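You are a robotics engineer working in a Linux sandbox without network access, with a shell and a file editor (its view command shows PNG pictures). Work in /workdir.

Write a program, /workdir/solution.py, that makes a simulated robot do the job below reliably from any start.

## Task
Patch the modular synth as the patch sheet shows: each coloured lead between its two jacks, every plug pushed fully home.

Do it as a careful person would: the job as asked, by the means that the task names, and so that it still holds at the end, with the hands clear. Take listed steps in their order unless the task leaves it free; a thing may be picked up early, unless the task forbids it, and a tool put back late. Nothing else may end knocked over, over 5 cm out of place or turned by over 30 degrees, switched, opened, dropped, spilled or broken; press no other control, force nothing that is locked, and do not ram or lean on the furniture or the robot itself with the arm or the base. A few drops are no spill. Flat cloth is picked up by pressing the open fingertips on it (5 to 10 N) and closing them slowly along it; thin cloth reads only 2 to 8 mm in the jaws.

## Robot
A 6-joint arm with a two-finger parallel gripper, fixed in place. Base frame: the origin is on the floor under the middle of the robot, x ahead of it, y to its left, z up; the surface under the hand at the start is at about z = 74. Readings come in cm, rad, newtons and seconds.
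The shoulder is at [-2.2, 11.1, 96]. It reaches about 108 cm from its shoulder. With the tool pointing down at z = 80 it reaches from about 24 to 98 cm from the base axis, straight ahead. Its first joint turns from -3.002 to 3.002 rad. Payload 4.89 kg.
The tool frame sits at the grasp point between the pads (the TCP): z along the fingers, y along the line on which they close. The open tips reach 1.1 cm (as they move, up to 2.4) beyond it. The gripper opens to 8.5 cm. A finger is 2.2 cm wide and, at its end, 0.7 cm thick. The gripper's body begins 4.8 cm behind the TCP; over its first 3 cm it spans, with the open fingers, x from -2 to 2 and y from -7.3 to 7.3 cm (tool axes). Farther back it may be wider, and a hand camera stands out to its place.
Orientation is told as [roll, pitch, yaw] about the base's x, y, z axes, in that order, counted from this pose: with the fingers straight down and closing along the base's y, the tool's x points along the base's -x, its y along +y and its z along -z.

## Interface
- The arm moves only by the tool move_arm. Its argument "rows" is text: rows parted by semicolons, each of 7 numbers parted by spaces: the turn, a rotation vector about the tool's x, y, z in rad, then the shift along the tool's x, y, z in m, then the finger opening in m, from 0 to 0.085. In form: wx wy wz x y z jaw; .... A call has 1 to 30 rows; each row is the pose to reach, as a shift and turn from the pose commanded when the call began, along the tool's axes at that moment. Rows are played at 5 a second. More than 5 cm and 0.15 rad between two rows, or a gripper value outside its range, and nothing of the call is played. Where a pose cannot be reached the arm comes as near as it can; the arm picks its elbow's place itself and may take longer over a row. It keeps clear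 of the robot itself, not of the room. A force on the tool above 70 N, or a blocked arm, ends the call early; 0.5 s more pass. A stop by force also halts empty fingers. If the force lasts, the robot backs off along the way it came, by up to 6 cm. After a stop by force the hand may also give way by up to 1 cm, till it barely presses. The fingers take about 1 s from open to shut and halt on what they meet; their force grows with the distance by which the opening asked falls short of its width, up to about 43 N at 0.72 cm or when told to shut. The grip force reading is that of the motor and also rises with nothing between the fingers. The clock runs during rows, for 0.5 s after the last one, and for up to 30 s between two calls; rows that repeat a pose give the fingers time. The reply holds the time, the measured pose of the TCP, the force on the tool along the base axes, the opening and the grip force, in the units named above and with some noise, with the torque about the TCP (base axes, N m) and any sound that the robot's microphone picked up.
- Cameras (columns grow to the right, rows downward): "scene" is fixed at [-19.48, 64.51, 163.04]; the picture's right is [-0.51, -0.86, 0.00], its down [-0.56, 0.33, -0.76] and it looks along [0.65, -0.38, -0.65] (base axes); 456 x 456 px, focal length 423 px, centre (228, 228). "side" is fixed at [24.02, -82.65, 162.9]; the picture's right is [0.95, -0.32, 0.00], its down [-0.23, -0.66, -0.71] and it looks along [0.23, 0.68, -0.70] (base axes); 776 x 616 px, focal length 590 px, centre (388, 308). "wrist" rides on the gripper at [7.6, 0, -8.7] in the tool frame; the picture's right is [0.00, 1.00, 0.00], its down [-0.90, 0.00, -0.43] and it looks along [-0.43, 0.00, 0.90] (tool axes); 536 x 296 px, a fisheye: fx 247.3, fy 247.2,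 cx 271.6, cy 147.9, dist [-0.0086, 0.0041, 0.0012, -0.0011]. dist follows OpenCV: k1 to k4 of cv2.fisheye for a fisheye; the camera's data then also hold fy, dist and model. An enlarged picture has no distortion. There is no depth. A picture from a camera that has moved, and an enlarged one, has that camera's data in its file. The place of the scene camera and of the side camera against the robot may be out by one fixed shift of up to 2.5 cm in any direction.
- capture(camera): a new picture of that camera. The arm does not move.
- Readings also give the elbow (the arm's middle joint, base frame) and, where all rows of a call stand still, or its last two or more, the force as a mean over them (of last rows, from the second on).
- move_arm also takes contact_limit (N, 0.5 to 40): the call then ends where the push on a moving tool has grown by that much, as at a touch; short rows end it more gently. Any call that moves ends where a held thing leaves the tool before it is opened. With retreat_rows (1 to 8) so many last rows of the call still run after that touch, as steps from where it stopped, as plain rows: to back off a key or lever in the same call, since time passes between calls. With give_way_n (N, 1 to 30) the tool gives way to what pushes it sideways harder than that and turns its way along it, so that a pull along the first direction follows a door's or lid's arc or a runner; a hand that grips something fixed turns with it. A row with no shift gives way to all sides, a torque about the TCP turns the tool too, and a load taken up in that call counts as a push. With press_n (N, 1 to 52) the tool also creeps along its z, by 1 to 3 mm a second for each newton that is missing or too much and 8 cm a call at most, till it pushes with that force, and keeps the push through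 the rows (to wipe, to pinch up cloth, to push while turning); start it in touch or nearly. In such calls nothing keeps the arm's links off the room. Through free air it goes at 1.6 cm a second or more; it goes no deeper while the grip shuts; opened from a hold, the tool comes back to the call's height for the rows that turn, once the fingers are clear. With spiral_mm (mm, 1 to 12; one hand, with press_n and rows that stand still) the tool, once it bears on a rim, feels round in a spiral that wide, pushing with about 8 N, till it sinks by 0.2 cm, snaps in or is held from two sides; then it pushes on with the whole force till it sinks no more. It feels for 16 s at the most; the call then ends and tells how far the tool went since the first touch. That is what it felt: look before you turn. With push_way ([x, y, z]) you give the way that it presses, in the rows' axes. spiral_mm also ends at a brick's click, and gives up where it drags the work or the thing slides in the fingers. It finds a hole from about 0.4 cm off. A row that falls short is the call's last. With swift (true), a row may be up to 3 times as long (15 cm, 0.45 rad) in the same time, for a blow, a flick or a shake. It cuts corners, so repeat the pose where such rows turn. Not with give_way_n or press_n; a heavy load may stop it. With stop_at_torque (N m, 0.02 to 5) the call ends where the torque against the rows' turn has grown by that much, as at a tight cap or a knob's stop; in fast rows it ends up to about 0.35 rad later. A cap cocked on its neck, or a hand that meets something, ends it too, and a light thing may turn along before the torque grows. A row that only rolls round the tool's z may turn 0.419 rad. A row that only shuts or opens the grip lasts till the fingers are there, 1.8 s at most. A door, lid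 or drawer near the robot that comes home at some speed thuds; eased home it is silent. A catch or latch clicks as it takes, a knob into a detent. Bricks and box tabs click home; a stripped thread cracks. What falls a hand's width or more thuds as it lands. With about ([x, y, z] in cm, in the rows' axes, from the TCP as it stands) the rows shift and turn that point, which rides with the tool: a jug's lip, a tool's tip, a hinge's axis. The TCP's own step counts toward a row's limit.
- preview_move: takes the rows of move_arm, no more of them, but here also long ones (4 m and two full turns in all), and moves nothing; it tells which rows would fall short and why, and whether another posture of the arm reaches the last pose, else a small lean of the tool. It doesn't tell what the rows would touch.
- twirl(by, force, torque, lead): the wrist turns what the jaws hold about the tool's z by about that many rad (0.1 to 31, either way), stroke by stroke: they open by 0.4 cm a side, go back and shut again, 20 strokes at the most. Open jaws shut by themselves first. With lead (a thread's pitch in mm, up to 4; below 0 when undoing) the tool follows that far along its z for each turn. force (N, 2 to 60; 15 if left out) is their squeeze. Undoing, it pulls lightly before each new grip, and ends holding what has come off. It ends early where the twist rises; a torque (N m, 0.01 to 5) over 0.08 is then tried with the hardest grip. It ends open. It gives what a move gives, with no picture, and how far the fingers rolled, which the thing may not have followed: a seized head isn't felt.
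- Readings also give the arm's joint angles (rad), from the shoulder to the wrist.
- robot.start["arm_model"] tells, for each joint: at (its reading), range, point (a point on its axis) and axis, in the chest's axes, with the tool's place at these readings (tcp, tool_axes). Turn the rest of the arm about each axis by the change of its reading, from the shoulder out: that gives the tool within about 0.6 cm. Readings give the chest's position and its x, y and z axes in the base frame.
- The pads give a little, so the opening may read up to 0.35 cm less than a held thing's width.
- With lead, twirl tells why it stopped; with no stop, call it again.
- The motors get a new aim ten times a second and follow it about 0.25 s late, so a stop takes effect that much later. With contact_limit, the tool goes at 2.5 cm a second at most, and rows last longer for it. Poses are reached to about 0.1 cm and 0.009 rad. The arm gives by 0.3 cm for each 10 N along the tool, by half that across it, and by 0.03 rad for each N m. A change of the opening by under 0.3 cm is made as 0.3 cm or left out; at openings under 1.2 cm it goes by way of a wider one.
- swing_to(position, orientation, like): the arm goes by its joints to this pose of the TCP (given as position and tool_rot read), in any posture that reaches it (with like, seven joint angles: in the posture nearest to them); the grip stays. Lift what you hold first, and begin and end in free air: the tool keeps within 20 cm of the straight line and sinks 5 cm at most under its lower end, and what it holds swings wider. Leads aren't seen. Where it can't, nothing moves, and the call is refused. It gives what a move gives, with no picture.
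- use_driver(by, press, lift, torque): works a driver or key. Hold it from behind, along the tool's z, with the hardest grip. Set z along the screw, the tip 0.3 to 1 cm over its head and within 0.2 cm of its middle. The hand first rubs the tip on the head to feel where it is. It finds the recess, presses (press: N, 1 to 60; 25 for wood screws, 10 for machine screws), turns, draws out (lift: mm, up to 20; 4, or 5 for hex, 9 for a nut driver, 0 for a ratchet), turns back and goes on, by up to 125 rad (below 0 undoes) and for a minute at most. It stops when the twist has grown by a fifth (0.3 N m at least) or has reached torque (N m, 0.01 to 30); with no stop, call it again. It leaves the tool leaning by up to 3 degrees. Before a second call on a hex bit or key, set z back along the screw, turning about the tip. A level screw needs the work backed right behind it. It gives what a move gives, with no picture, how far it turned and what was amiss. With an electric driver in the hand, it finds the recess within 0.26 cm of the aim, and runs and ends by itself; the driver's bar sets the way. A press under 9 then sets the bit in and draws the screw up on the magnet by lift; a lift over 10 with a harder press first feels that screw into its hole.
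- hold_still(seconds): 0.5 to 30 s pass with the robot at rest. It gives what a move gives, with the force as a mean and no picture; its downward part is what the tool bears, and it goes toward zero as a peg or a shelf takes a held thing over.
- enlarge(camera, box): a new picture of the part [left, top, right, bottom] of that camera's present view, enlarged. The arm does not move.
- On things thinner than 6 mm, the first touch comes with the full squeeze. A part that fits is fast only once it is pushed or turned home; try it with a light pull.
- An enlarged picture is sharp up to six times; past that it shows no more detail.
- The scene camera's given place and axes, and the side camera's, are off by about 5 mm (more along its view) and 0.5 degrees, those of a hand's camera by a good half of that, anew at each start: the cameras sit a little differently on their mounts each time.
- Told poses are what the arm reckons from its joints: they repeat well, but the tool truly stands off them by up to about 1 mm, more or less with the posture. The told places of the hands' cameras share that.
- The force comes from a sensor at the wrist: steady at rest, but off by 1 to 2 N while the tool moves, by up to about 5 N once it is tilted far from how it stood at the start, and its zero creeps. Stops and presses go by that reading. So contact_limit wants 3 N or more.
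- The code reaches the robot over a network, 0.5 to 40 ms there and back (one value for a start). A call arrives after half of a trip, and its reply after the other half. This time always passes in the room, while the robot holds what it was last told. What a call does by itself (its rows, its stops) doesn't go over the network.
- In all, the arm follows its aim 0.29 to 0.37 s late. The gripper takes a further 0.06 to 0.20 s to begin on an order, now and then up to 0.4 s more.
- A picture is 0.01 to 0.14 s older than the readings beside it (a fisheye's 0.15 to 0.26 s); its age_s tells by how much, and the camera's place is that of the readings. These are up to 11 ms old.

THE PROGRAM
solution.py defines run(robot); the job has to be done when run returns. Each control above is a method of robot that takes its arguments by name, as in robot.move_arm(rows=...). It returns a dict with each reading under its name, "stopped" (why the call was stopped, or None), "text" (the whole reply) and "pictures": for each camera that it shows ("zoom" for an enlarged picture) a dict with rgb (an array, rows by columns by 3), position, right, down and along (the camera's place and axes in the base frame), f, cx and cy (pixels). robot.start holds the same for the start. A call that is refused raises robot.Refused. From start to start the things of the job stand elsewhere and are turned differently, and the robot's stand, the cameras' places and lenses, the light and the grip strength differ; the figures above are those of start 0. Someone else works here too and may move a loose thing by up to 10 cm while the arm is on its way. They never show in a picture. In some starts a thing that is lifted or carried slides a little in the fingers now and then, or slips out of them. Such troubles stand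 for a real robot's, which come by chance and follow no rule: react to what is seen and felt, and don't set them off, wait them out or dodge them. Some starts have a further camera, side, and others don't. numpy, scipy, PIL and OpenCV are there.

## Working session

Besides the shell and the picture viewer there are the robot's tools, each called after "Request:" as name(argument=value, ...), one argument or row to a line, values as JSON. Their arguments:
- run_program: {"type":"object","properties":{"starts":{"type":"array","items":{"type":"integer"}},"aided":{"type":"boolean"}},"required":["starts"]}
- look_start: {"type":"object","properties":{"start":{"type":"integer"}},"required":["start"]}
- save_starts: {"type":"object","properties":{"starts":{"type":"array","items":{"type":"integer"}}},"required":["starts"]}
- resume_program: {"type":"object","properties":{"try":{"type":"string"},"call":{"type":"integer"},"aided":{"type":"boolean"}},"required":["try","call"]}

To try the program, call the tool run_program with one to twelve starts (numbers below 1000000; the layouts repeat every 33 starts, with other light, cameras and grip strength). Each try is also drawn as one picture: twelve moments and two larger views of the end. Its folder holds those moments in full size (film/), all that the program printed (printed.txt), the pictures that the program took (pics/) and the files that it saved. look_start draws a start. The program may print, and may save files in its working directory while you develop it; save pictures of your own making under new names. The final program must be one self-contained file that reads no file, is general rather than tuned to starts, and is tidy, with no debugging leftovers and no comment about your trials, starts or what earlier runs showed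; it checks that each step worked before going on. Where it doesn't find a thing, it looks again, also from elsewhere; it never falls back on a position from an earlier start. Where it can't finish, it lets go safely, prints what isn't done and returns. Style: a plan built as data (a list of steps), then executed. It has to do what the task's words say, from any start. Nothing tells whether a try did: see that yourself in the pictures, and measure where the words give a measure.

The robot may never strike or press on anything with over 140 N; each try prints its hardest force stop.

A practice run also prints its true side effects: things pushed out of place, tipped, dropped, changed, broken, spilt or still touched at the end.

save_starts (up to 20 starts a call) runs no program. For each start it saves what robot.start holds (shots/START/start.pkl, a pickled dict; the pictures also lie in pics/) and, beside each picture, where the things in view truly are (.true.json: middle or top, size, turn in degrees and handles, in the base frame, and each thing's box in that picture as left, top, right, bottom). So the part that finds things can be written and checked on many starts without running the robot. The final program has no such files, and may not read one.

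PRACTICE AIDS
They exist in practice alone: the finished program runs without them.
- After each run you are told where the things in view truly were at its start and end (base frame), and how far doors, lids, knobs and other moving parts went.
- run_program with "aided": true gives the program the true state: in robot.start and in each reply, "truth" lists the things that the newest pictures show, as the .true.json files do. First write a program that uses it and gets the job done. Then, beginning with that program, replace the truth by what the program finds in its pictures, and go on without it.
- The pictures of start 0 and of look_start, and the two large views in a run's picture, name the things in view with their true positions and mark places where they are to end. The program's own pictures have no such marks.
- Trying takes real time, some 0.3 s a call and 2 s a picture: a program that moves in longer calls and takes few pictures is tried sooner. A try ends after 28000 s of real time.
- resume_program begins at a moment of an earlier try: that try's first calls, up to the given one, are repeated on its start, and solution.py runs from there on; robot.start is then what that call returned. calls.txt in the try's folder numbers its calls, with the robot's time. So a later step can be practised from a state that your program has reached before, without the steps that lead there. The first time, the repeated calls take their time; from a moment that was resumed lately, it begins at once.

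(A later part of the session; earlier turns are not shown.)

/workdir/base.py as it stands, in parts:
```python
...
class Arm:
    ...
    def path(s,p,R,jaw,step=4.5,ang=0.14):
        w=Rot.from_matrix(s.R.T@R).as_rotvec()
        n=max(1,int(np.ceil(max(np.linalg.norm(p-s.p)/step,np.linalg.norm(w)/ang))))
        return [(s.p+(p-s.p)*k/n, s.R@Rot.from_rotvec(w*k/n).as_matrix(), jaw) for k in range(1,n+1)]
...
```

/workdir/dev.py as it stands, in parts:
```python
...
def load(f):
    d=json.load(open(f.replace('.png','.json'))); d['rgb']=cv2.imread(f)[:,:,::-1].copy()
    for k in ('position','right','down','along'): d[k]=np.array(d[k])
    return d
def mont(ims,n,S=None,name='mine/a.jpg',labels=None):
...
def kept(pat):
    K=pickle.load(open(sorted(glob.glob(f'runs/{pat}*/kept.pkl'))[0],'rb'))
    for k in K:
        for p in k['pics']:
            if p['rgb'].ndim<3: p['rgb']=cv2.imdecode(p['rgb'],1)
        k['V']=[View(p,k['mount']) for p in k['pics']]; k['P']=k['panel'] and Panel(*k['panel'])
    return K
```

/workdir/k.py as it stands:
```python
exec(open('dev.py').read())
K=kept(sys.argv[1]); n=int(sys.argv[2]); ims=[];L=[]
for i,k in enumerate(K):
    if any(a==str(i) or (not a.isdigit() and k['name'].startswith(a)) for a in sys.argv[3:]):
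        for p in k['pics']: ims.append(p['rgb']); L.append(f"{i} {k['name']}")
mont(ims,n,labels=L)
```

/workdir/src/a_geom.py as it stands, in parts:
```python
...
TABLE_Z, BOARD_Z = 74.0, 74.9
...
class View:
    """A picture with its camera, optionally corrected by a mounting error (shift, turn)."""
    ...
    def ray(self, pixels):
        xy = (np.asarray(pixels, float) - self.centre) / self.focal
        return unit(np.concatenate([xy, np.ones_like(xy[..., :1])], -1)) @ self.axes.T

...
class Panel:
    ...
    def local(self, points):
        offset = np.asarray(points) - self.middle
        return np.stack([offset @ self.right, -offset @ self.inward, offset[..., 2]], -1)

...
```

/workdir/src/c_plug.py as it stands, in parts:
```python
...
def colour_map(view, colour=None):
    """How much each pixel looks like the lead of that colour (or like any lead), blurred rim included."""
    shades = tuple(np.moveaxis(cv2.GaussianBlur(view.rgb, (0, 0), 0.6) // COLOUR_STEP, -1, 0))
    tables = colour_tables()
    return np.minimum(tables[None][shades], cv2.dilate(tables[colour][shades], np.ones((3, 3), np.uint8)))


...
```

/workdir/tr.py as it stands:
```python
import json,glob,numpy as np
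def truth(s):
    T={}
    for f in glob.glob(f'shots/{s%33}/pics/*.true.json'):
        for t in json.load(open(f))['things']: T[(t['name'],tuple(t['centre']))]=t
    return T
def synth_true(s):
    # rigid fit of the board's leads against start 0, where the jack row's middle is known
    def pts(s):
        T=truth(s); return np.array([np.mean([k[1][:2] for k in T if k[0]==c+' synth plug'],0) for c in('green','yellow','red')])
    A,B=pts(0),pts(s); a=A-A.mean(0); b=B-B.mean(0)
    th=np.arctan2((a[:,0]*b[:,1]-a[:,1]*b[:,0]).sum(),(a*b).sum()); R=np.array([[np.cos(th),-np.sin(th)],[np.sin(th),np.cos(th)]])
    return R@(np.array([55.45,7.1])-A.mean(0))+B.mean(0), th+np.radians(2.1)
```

View /workdir/mine/a.jpg

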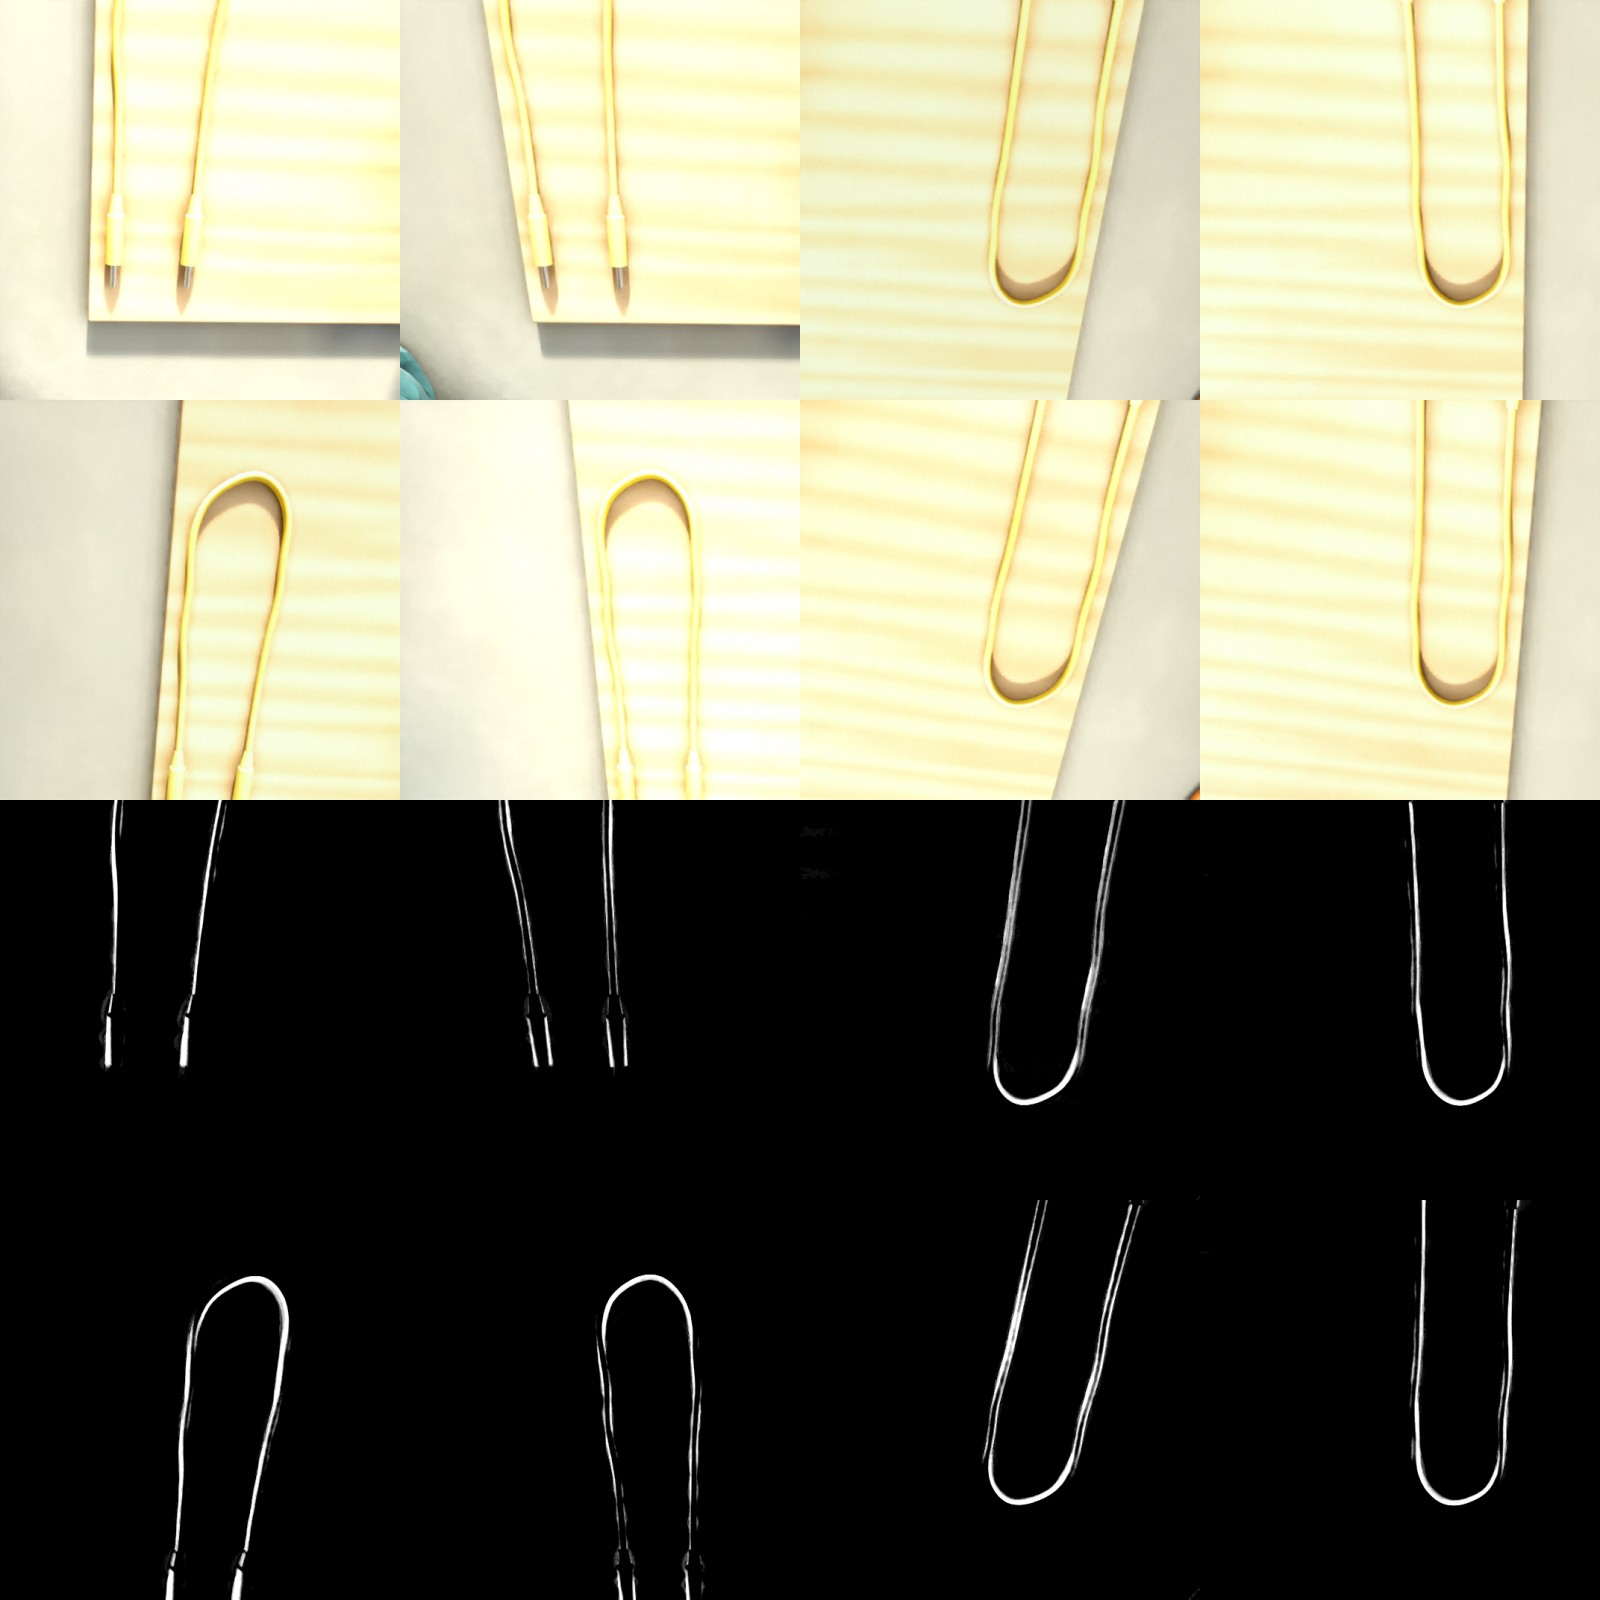

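```bash
cd /workdir; cat > g4.py <<'E'
exec(open('dev.py').read())
K=kept('014_start2'); V=K[107]['V']+K[102]['V']+K[105]['V'][:1]
K=kept('014_start18')
V+=K[127]['V']+K[133]['V'][1:]+K[4]['V']
def y(v):
    r,g,b=np.moveaxis(cv2.GaussianBlur(v.rgb,(0,0),0.8).astype(np.float32),-1,0)
    return (g-b-0.3*np.abs(r-g))/120
mont([v.rgb for v in V[:4]]+[y(v) for v in V[:4]]+[v.rgb for v in V[4:]]+[y(v) for v in V[4:]],4)
v=K[127]['V'][1]; h,w=v.rgb.shape[:2]
print([tuple(int(t) for t in p) for p in v.rgb[int(h*.6),int(w*.54)-20:int(w*.54)+21:2]])
print([tuple(int(t) for t in p) for p in v.rgb[100:200:5,400]])
E
python3 g4.py
```

```text
[(254, 230, 164), (255, 223, 157), (254, 216, 148), (249, 207, 138), (246, 206, 129), (255, 240, 132), (255, 255, 150), (255, 255, 172), (255, 255, 185), (255, 255, 198), (255, 255, 204), (253, 254, 209), (255, 254, 211), (255, 255, 206), (255, 255, 190), (255, 255, 168), (255, 252, 146), (229, 196, 116), (238, 196, 132), (251, 214, 147), (253, 224, 160)]
[(255, 255, 206), (254, 252, 196), (255, 252, 193), (255, 253, 196), (255, 255, 203), (254, 254, 212), (255, 255, 222), (254, 254, 229), (255, 255, 229), (255, 255, 225), (255, 255, 222), (255, 255, 209), (252, 252, 201), (255, 253, 197), (255, 252, 193), (254, 251, 193), (255, 255, 207), (255, 255, 214), (254, 254, 223), (254, 254, 227)]
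```

View /workdir/mine/a.jpg

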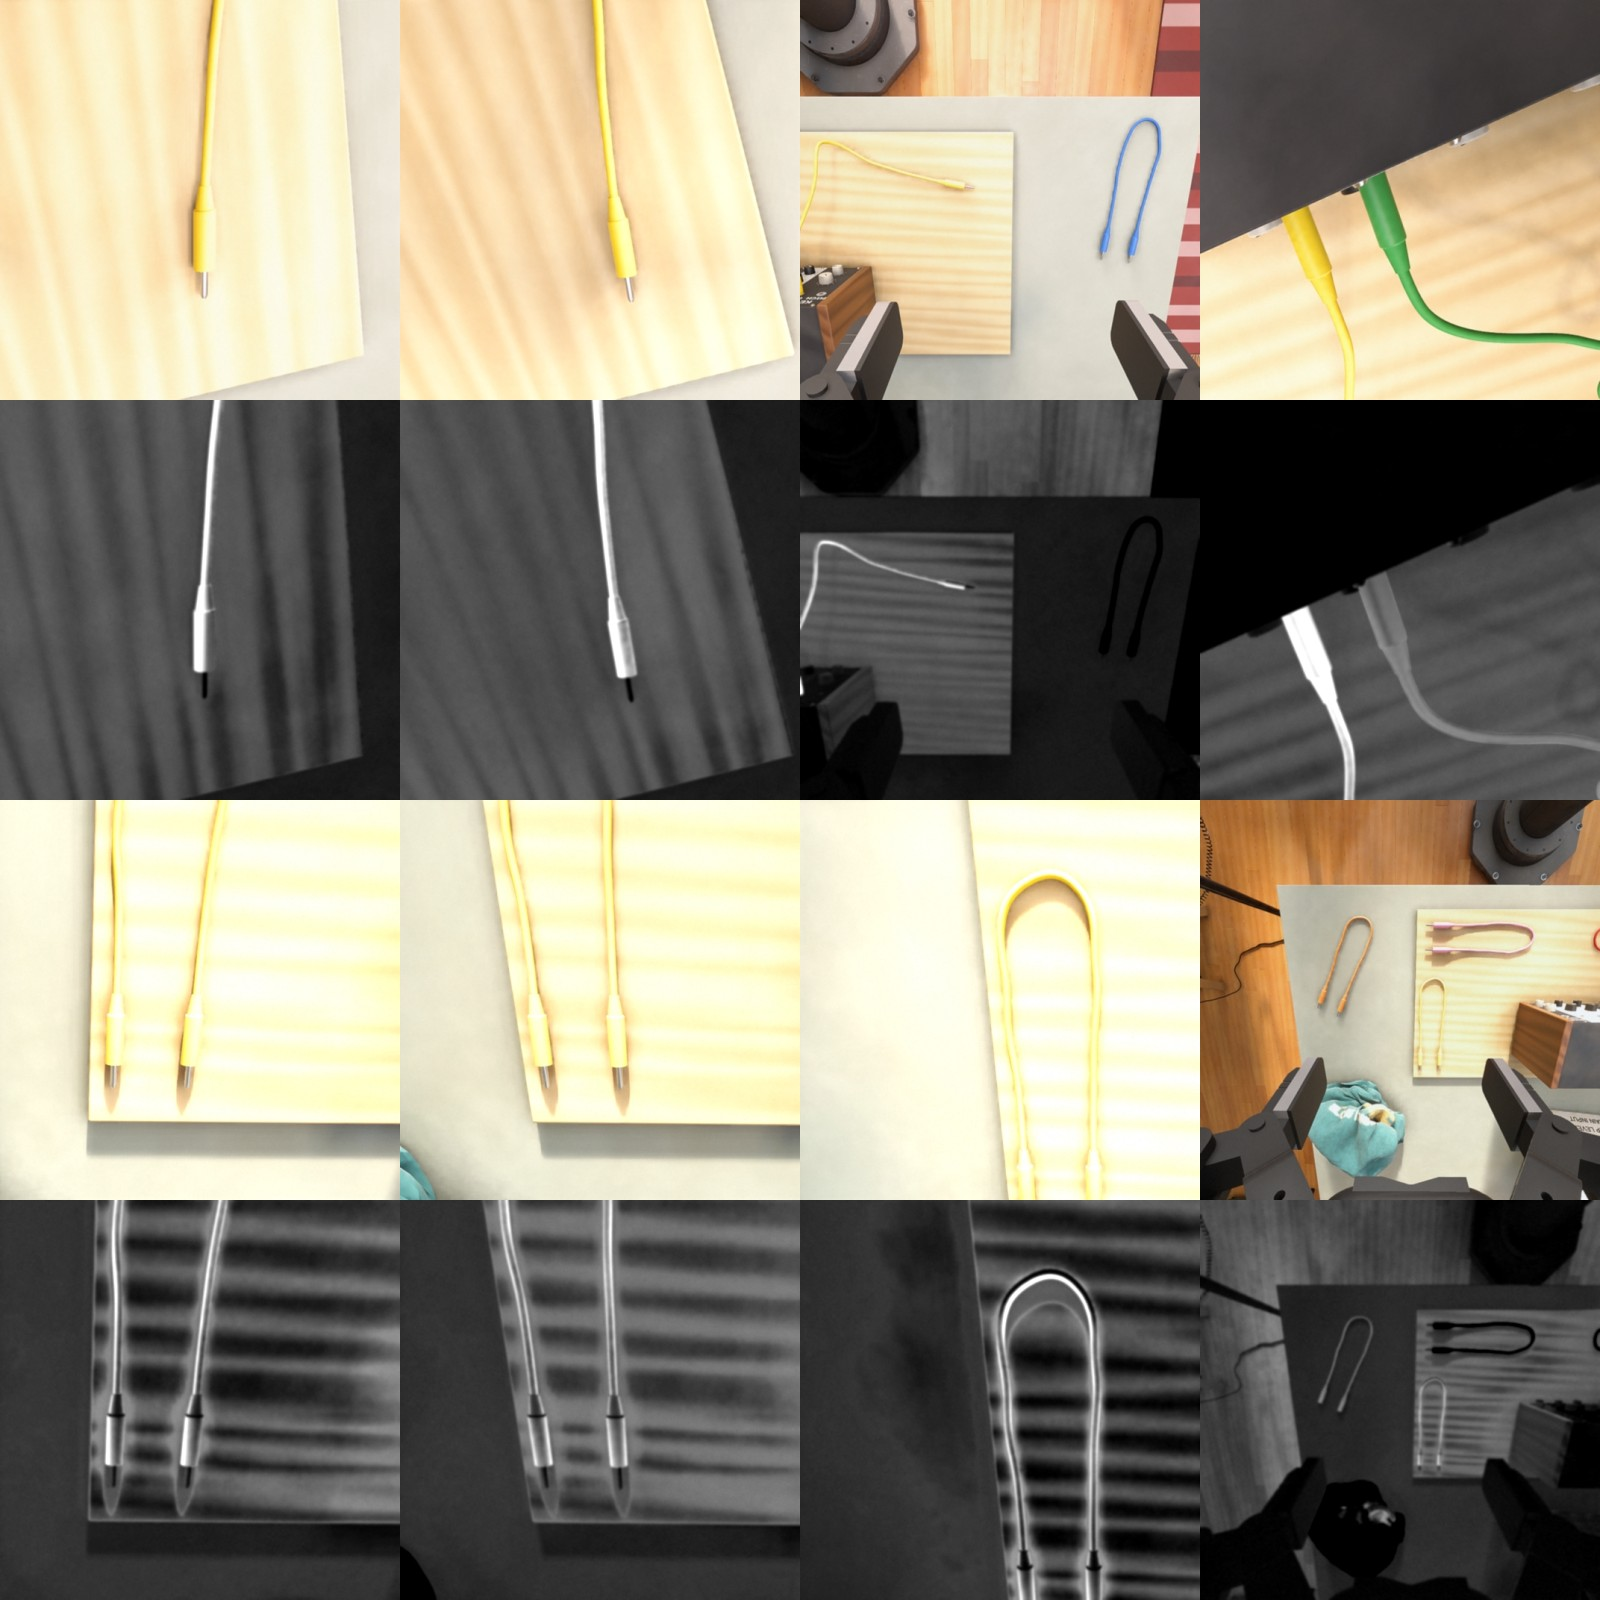

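```bash
cd /workdir; cat > g4.py <<'E'
exec(open('dev.py').read())
K=kept('014_start2'); V=K[107]['V']+K[102]['V']+K[105]['V'][:1]
K=kept('014_start18')
V+=K[127]['V']+K[133]['V'][1:]+K[4]['V']
pickle.dump([v.picture for v in V],open('mine/y.pkl','wb'))
E
python3 g4.py
cat > g5.py <<'E'
exec(open('dev.py').read())
V=[View(p) for p in pickle.load(open('mine/y.pkl','rb'))]
def y(v):
    rgb=cv2.GaussianBlur(v.rgb,(0,0),0.7).astype(np.float32)
    e=rgb@np.float32([-3,4,-1])
    n=int(1.2*v.focal[0]/(v.position[2]-BOARD_Z)/2)*2+1
    th=cv2.morphologyEx(e,cv2.MORPH_TOPHAT,cv2.getStructuringElement(cv2.MORPH_ELLIPSE,(n,n)))
    return np.maximum(np.clip((th-8)/25,0,1)*np.clip((rgb[...,1]-225)/10,0,1),colour_map(v,'yellow')), (e+50)/150
mont([y(v)[1] for v in V[:4]]+[y(v)[0] for v in V[:4]]+[y(v)[1] for v in V[4:]]+[y(v)[0] for v in V[4:]],4)
E
python3 g5.py
```

```text
(no output)
```

View /workdir/mine/a.jpg

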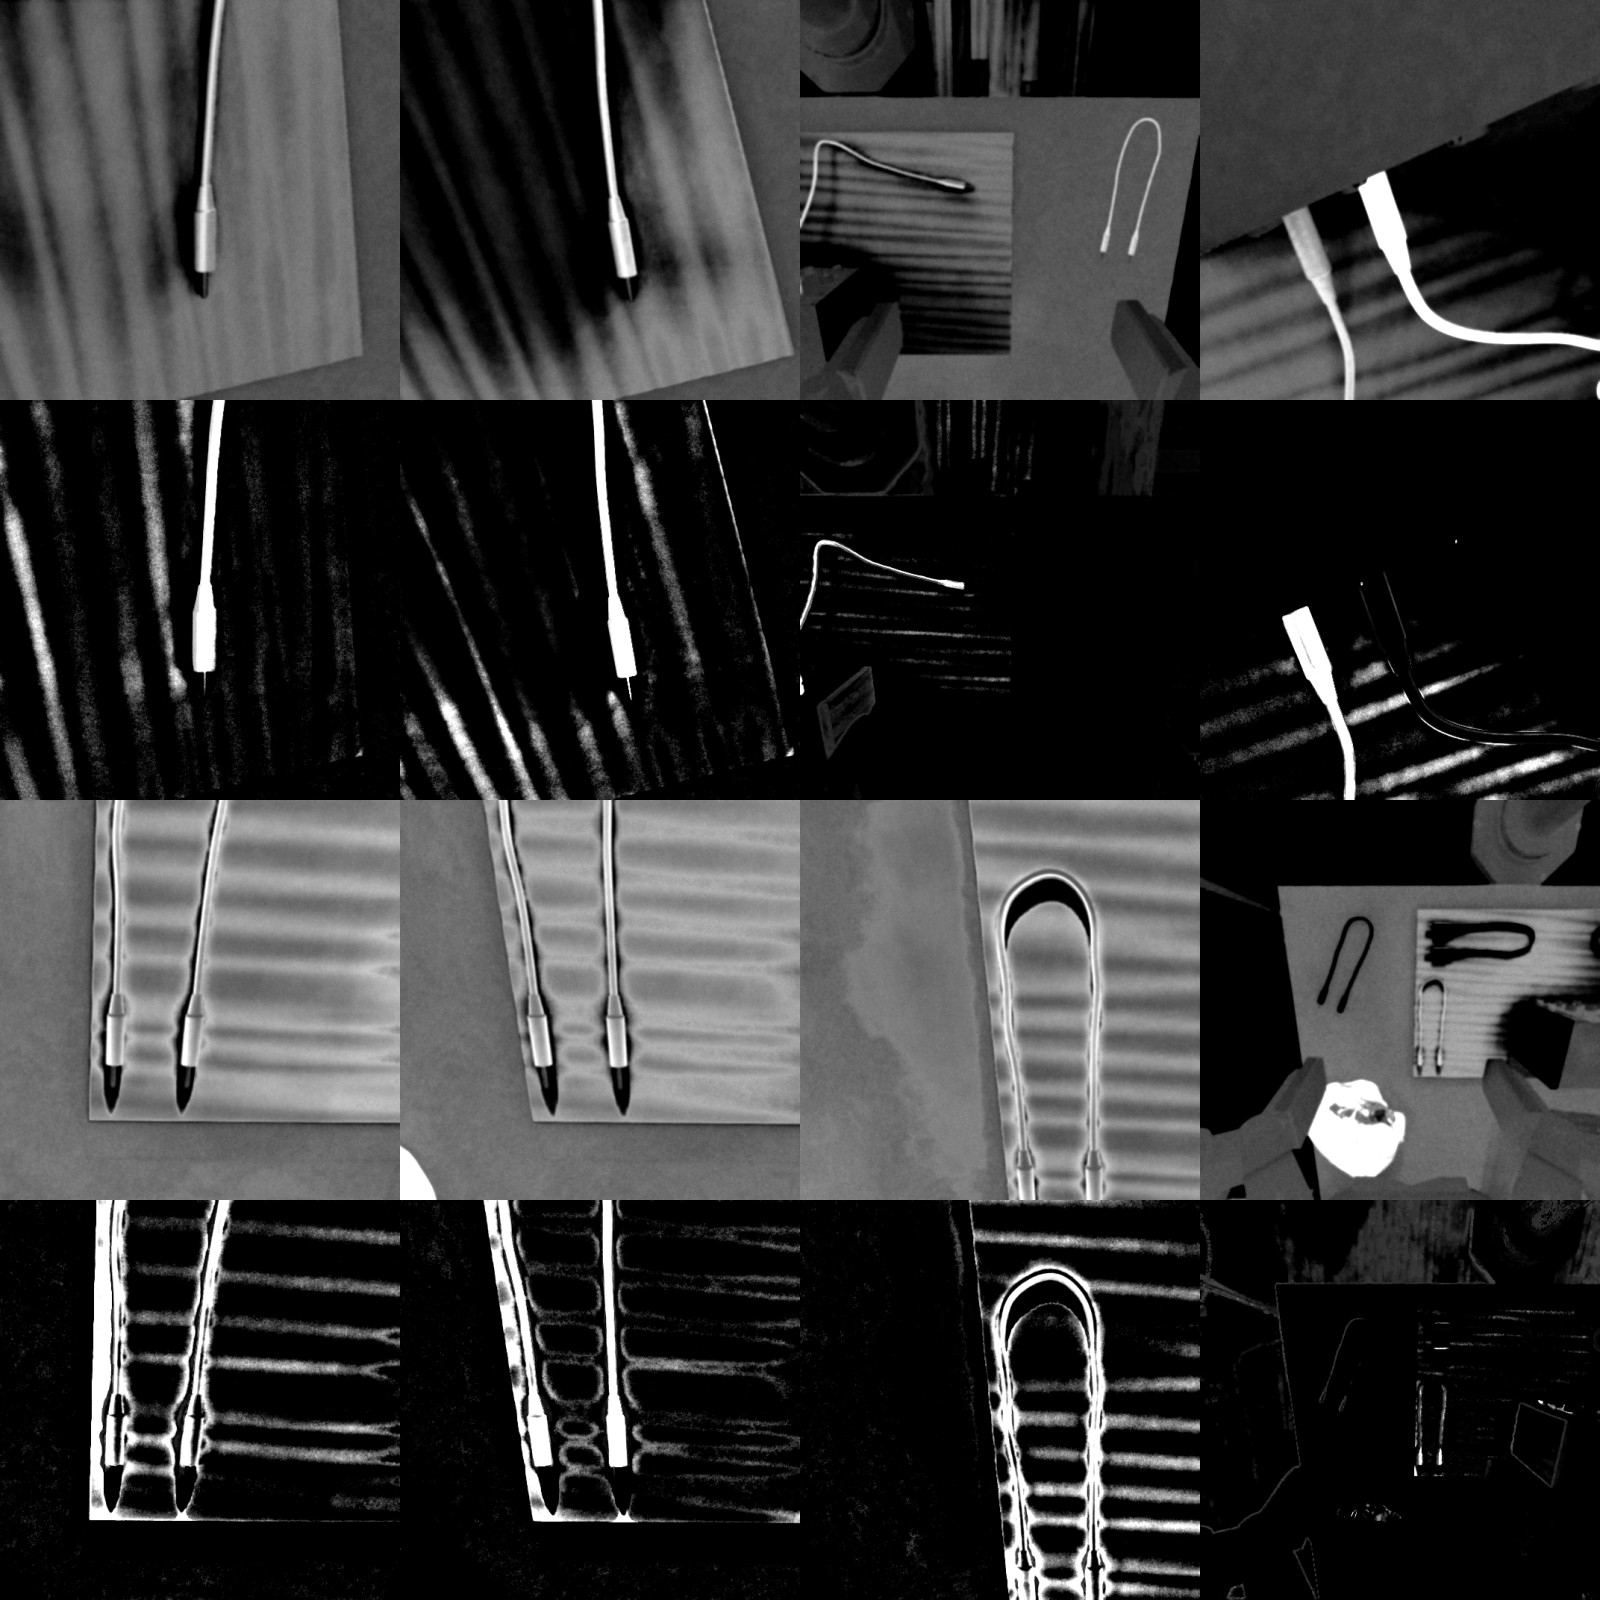

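```bash
cd /workdir; grep -E '^#' runs/014_start18/log.txt | head -22 | tr '\n' ';'; python3 k.py 014_start18 4 4 6 7 9 12 13 1; python3 - <<'E'
import json,glob
f=sorted(glob.glob('/workdir/runs/014_start18/pics/*.json'))[5]; print(f,json.load(open(f)))
E
```

```text
# 0 row 7.50;# 1 ref 26.40;# 2 wide 34.80;# 3 wide 40.30;# 4 wide 44.60;# 5 wide 47.20;# 6 nearpink 53.40;# 7 lastpink 58.50;# 8 pre 82.10;# 9 heldpink 82.10;# 10 check 126.90;# 11 wide 132.00;# 12 nearpink 137.80;# 13 lastpink 142.40;# 14 trouble 142.40;# 15 check 150.30;# 16 wide 155.40;# 17 nearpink 161.20;# 18 lastpink 165.80;# 19 trouble 165.80;# 20 check 173.00;# 21 wide 179.10;/workdir/runs/014_start18/pics/008_zoom.json {'position': [25.58, 35.22, 97.05], 'right': [-0.7035, 0.7106, -0.0023], 'down': [0.4017, 0.4002, 0.8237], 'along': [0.5863, 0.5786, -0.567], 'f': 652.5, 'cx': 275.9, 'cy': 250.9, 'age_s': 0.236}
```

View /workdir/mine/a.jpg

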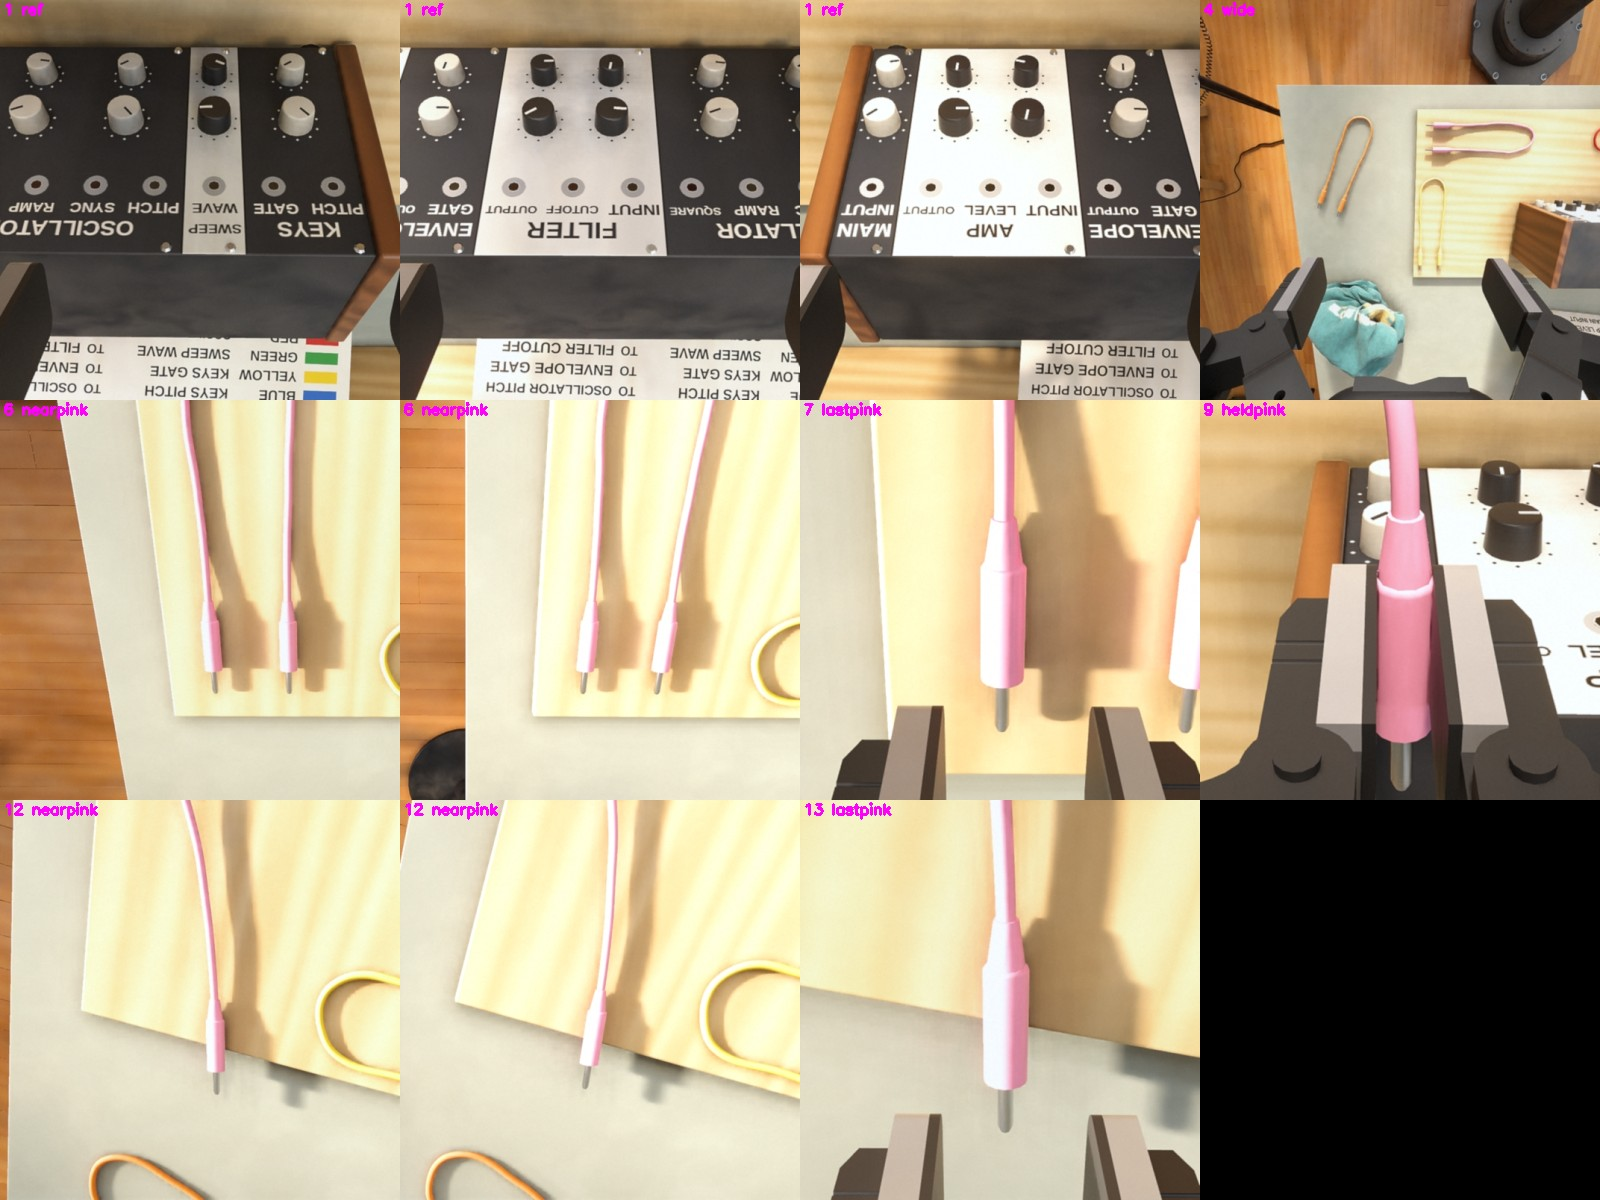

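```bash
cd /workdir; cat > mkset.py <<'E'
exec(open('dev.py').read())
import os
near=[];check=[];wide=[];held=[];last=[]
for run in ['010_start0','010_start18','011_start0','012_start2','013_start2','014_start2','014_start5','014_start18']:
    if not os.path.exists(f'runs/{run}/kept.pkl'): print('none',run); continue
    try: K=kept(run)
    except Exception as e: print(run,e); continue
    seen=[]
    for i,k in enumerate(K):
        n=k['name']; V=k['V']
        r=V[0].ray(np.array(V[0].rgb.shape[1::-1])/2); cen=V[0].position+r*(BOARD_Z-V[0].position[2])/r[2]
        key=(n,V[0].position,V[0].axes[:,0])
        if any(n==a and np.linalg.norm(V[0].position-b)<1.5 and c@key[2]>0.98 for a,b,c in seen) and (n!='check' or i>130): continue
        seen.append(key)
        item=dict(run=run,i=i,name=n,pics=[dict(p,rgb=cv2.imencode('.png',p['rgb'])[1]) for p in k['pics']],mount=k['mount'],panel=k['panel'],cen=cen,pose=k['pose'],grip=k['grip'])
        if n.startswith('near') and len(V)==2: near.append(item)
        elif n=='check' and len(V)==2: check.append(item)
        elif n=='wide': wide.append(item)
    print(run,len(K),len(near),len(check),len(wide))
pickle.dump(dict(near=near,check=check,wide=wide),open('mine/set.pkl','wb'))
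E
python3 mkset.py; ls -la mine/set.pkl; cp -r src src_old14
```

```text
none 010_start0
none 010_start18
none 011_start0
012_start2 96 14 13 0
013_start2 5 15 13 0
014_start2 665 80 58 77
014_start5 1051 117 94 106
014_start18 1576 250 155 178
-rw-r--r-- 1 agent agent 331025171 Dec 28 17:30 mine/set.pkl
```

```bash
cd /workdir; grep -v -E '^(panel moved|option|enter|width|slip|pinch|last look|yellow$|# )' runs/014_start2/log.txt | cut -c1-170 | sed -n 64,135p
```

```text
GAP 10 [11 -0.02]
TROUBLE yellow 10 the yellow lead cannot be reached
TROUBLE yellow 10 the yellow lead cannot be reached
TROUBLE yellow 10 the yellow lead cannot be reached
TROUBLE yellow 10 the yellow lead cannot be reached
TROUBLE yellow 10 the yellow lead cannot be reached
FAILED yellow plug home in jack 11 from the left no plug is home in it
GAP 0 [1 0.10] [2 -0.06]
blue [[-49.24 -21.57 -10.24] [-19.67 0.36]] [[-53.20 -23.00 -10.25] [-19.66 0.29]]
press 0 0.63:-1,6.3,2 0.58:-2,8.2,2 0.55:-1,8.8,1 0.49:0,11.5,2 0.43:-1,14.0,2 0.38:-1,15.3,3 0.05:-0,11.8,-1 -0.06:-1,13.7,1 -0.13:-1,14.0,-1 -0.15:-1,16.3,2 -0.31:1,13.
GAP 0 [0 0.02] [1 0.18] [2 0.02]
GAP 3 [2 0.02]
blue
press 0 0.64:-1,2.6,1 0.64:-0,6.8,2 0.50:1,9.9,2 0.29:-0,8.1,0 0.17:1,7.8,1 0.09:0,8.9,-0 0.08:-0,13.7,2 0.08:-1,13.0,-1 -0.01:-0,14.6,0 -0.07:-0,15.1,0 -0.08:-0,15.5,0 -
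GAP 3 [2 -0.00]
blue
GAP 0 [0 -0.00] [1 0.17] [2 0.01]
press 0 0.66:0,3.7,1 0.64:-1,5.7,2 0.60:-0,7.9,3 0.50:-1,8.8,1 0.33:-0,9.8,1 0.28:-1,9.8,1 0.06:-0,10.2,1 0.03:-1,10.7,1 0.02:1,15.6,2
GAP 3 [2 0.01]
blue
GAP 0 [0 -0.01] [1 0.15] [2 -0.00]
press 0 0.64:-1,5.6,2 0.56:-0,8.1,3 0.52:-0,9.2,3 0.42:-1,10.9,2 0.18:-1,8.1,1 0.06:-1,8.8,0 0.05:1,13.8,2 0.04:0,16.6,2
GAP 3 [2 0.01]
blue
GAP 0 [0 -0.02] [1 0.15] [2 -0.02]
press 0 0.69:1,4.4,1 0.63:-0,6.0,1 0.55:1,8.6,2 0.50:-0,10.6,3 0.27:-0,8.5,0 0.14:-0,8.5,0 0.04:-1,9.5,0 0.04:1,13.5,1 0.02:1,16.3,2
GAP 3 [2 0.02]
blue
GAP 0 [0 -0.02] [1 0.15] [2 -0.01]
press 0 0.65:-1,2.5,1 0.63:-0,6.2,2 0.56:0,8.3,3 0.50:-1,9.5,1 0.33:-1,9.0,1 0.12:-1,7.8,0 0.06:-1,9.7,1 0.06:-1,11.9,1 0.05:1,13.6,2
GAP 3 [2 -0.01]
blue
GAP 0 [0 -0.01] [1 0.16] [2 -0.00]
press 0 0.69:-2,2.3,1 0.68:-1,5.5,2 0.59:-1,9.1,3 0.54:-1,10.8,3 0.35:0,10.9,1 0.20:-1,10.5,1 0.05:0,11.5,1 0.05:-1,12.3,1 0.02:0,15.9,2
GAP 3 [2 0.00]
blue
GAP 0 [0 0.01] [1 0.18] [2 0.01]
press 0 0.68:1,3.9,1 0.68:0,6.1,2 0.59:-0,9.9,3 0.52:-0,10.3,1 0.44:1,13.0,2 0.34:1,12.4,1 0.09:-0,11.5,-2 0.09:-0,12.3,1 0.01:1,15.2,2 -0.06:1,14.1,-1 -0.08:1,16.4,1 -0.
GAP 3 [2 -0.02]
FAILED blue plug home in jack 4 from the left no plug is home in it
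GAP 12 [11 -0.02] [13 0.02]
orange [[69.72 -7.67 -10.21] [-7.86 0.06]] [[65.57 -8.27 -10.24] [-7.88 -0.10]]
TROUBLE orange 12 the orange plug is no longer where it was seen
GAP 12 [11 0.00] [13 0.04]
orange [[69.69 -7.80 -10.27] [-7.79 -0.35]] [[65.53 -8.38 -10.31] [-7.75 -0.10]]
TROUBLE orange 12 the orange plug is no longer where it was seen
GAP 12 [11 -0.02] [13 0.02]
orange [[69.74 -7.70 -10.27] [-7.93 -0.31]] [[65.57 -8.28 -10.30] [-7.87 0.14]]
press 12 0.68:-1,3.0,1 0.67:-2,9.4,3 0.60:-1,12.4,3 0.55:-1,13.9,1 0.50:1,15.4,1 0.45:0,18.2,2 0.09:0,12.8,-1 0.08:1,17.7,0 -0.03:1,17.6,0 -0.06:1,17.7,0 -0.31:4,15.1,0 -
GAP 12 [11 -0.02] [12 0.26] [13 0.02]
press 12 0.26:1,4.4,1 0.26:-0,7.5,1 0.17:-1,13.1,3 0.09:1,13.4,3 0.02:-0,12.7,1 -0.02:1,16.5,1 -0.03:1,16.5,2 -0.07:0,19.9,2
GAP 12 [11 -0.02] [12 0.03] [13 0.02]
GAP 9 [8 0.02]
orange [[30.46 12.14 -9.29] [-78.09 2.23]]
press 9 0.71:-1,6.0,2 0.64:-2,8.6,2 0.60:-0,10.9,2 0.56:-1,14.0,3 0.46:-0,17.2,4 0.29:-1,16.0,2 0.17:0,15.2,1 0.04:0,16.5,1 0.04:1,17.7,-1 0.03:-0,20.3,-0 0.00:0,24.5,2
GAP 9 [8 0.01] [9 -0.00]
GAP 0 [0 0.01] [1 0.17] [2 0.01]
press 1 0.17:2,4.4,1 0.17:-1,9.1,2 0.16:-0,12.9,4 0.04:1,14.0,4 -0.01:1,14.0,2 -0.09:1,13.9,2 -0.09:1,15.5,2 -0.18:-1,15.5,0 -0.20:-1,18.2,2
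GAP 1 [0 0.00] [1 -0.02] [2 -0.00]
GAP 3 [2 -0.00]
blue
press 0 0.66:1,3.9,1 0.64:-0,6.1,1 0.54:-0,9.8,2 0.49:-1,11.7,2 0.41:0,14.5,3 0.30:0,12.5,0 0.08:-0,11.8,0 -0.01:0,14.0,1 -0.03:0,16.0,1 -0.19:-1,15.0,1 -0.20:-2,15.6,1 -
GAP 3 [2 -0.01]
blue
GAP 0 [0 0.01] [1 0.01] [2 0.02]
press 0 0.66:-1,5.3,2 0.62:-2,7.1,2 0.57:0,8.8,3 0.49:-0,10.5,1 0.29:1,11.1,1 0.20:-0,10.9,1 0.07:-1,12.1,1 0.06:-1,14.6,1
GAP 3 [2 0.01]
blue
GAP 0 [0 -0.01] [1 -0.01] [2 -0.00]
press 0 0.70:0,5.9,2 0.67:-1,7.6,2 0.58:1,9.7,3 0.50:0,10.9,0 0.32:-1,10.2,-0 0.10:1,9.7,-0 0.07:1,11.7,1 0.06:1,12.7,1 0.05:2,16.3,2
GAP 3 [2 0.01]
blue
```

```bash
cd /workdir; grep -n -E '^# .* (nearblue|cable)' runs/014_start2/log.txt | head -12 | tr '\n' ';'; grep -E 'panel moved' runs/014_start2/log.txt | awk '{gsub(/[\[\]]/,""); if ($3*$3+$4*$4>0.5 || $3=="None") printf "%d:%s,%s,%s ", NR,$3,$4,$5}'; echo; python3 - <<'E'
exec(open('dev.py').read())
K=kept('014_start2')
idx=[i for i,k in enumerate(K) if k['name']=='nearblue']
P0=K[1]['P']
print([(i,K[i]['name'],np.round(P0.local(K[i]['P'].middle)[:2],1).tolist(),round(np.degrees(K[i]['P'].yaw-P0.yaw))) for i in range(5,len(K),25)])
i=idx[1]; j=idx[3]
mont([K[i-3]['V'][0].rgb,K[i-2]['V'][0].rgb,K[i-1]['V'][0].rgb,*[v.rgb for v in K[i]['V']],K[i+1]['V'][0].rgb,K[i+2]['V'][0].rgb,K[j-1]['V'][0].rgb,K[j]['V'][0].rgb],3,labels=[K[i-3]['name'],K[i-2]['name'],K[i-1]['name'],i,i,K[i+1]['name'],K[i+2]['name'],j-1,j])
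E
```

```text
326:# 132 cableyellow 1122.00;366:# 157 cableyellow 1289.10;399:# 180 cableyellow 1420.80;432:# 203 cableyellow 1550.30;463:# 225 cableyellow 1678.40;494:# 247 cableyellow 1805.60;502:# 251 nearblue 1822.10;525:# 259 nearblue 1906.40;541:# 266 nearblue 1997.70;560:# 274 nearblue 2093.80;579:# 282 nearblue 2188.80;598:# 290 nearblue 2285.50;29:None,None, 33:None,None, 35:None,None, 97:None,None, 131:None,None, 135:None,None, 136:None,None, 137:None,None, 
[(5, 'wide', [0.0, 0.0], 0), (30, 'nearred', [0.4, -1.1], 3), (55, 'neargreen', [0.3, -1.4], 2), (80, 'trouble', [0.3, -1.5], 2), (105, 'nearyellow', [0.0, -2.2], 0), (130, 'nearyellow', [0.5, 1.6], 8), (155, 'wide', [-3.7, 11.2], 13), (180, 'cableyellow', [-3.7, 11.2], 13), (205, 'wide', [-3.7, 11.2], 13), (230, 'nearyellow', [-3.7, 11.2], 13), (255, 'check', [-3.7, 11.2], 13), (280, 'wide', [-4.1, 10.5], 12), (305, 'wide', [-4.1, 10.4], 11), (330, 'check', [-4.2, 9.6], 12), (355, 'wide', [-4.5, 9.1], 11), (380, 'wide', [-4.6, 8.8], 10), (405, 'check', [-3.9, 11.4], 17), (430, 'wide', [-3.9, 11.4], 17), (455, 'nearyellow', [-3.9, 11.4], 17), (480, 'wide', [-3.9, 11.4], 17), (505, 'nearyellow', [-3.9, 11.4], 17), (530, 'wide', [-3.9, 11.4], 17), (555, 'nearblue', [-3.9, 11.3], 17), (580, 'wide', [-4.3, 10.8], 15), (605, 'nearblue', [-4.3, 10.7], 15), (630, 'again', [-4.3, 10.8], 15), (655, 'nearyellow', [-3.2, 13.9], 23)]
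```

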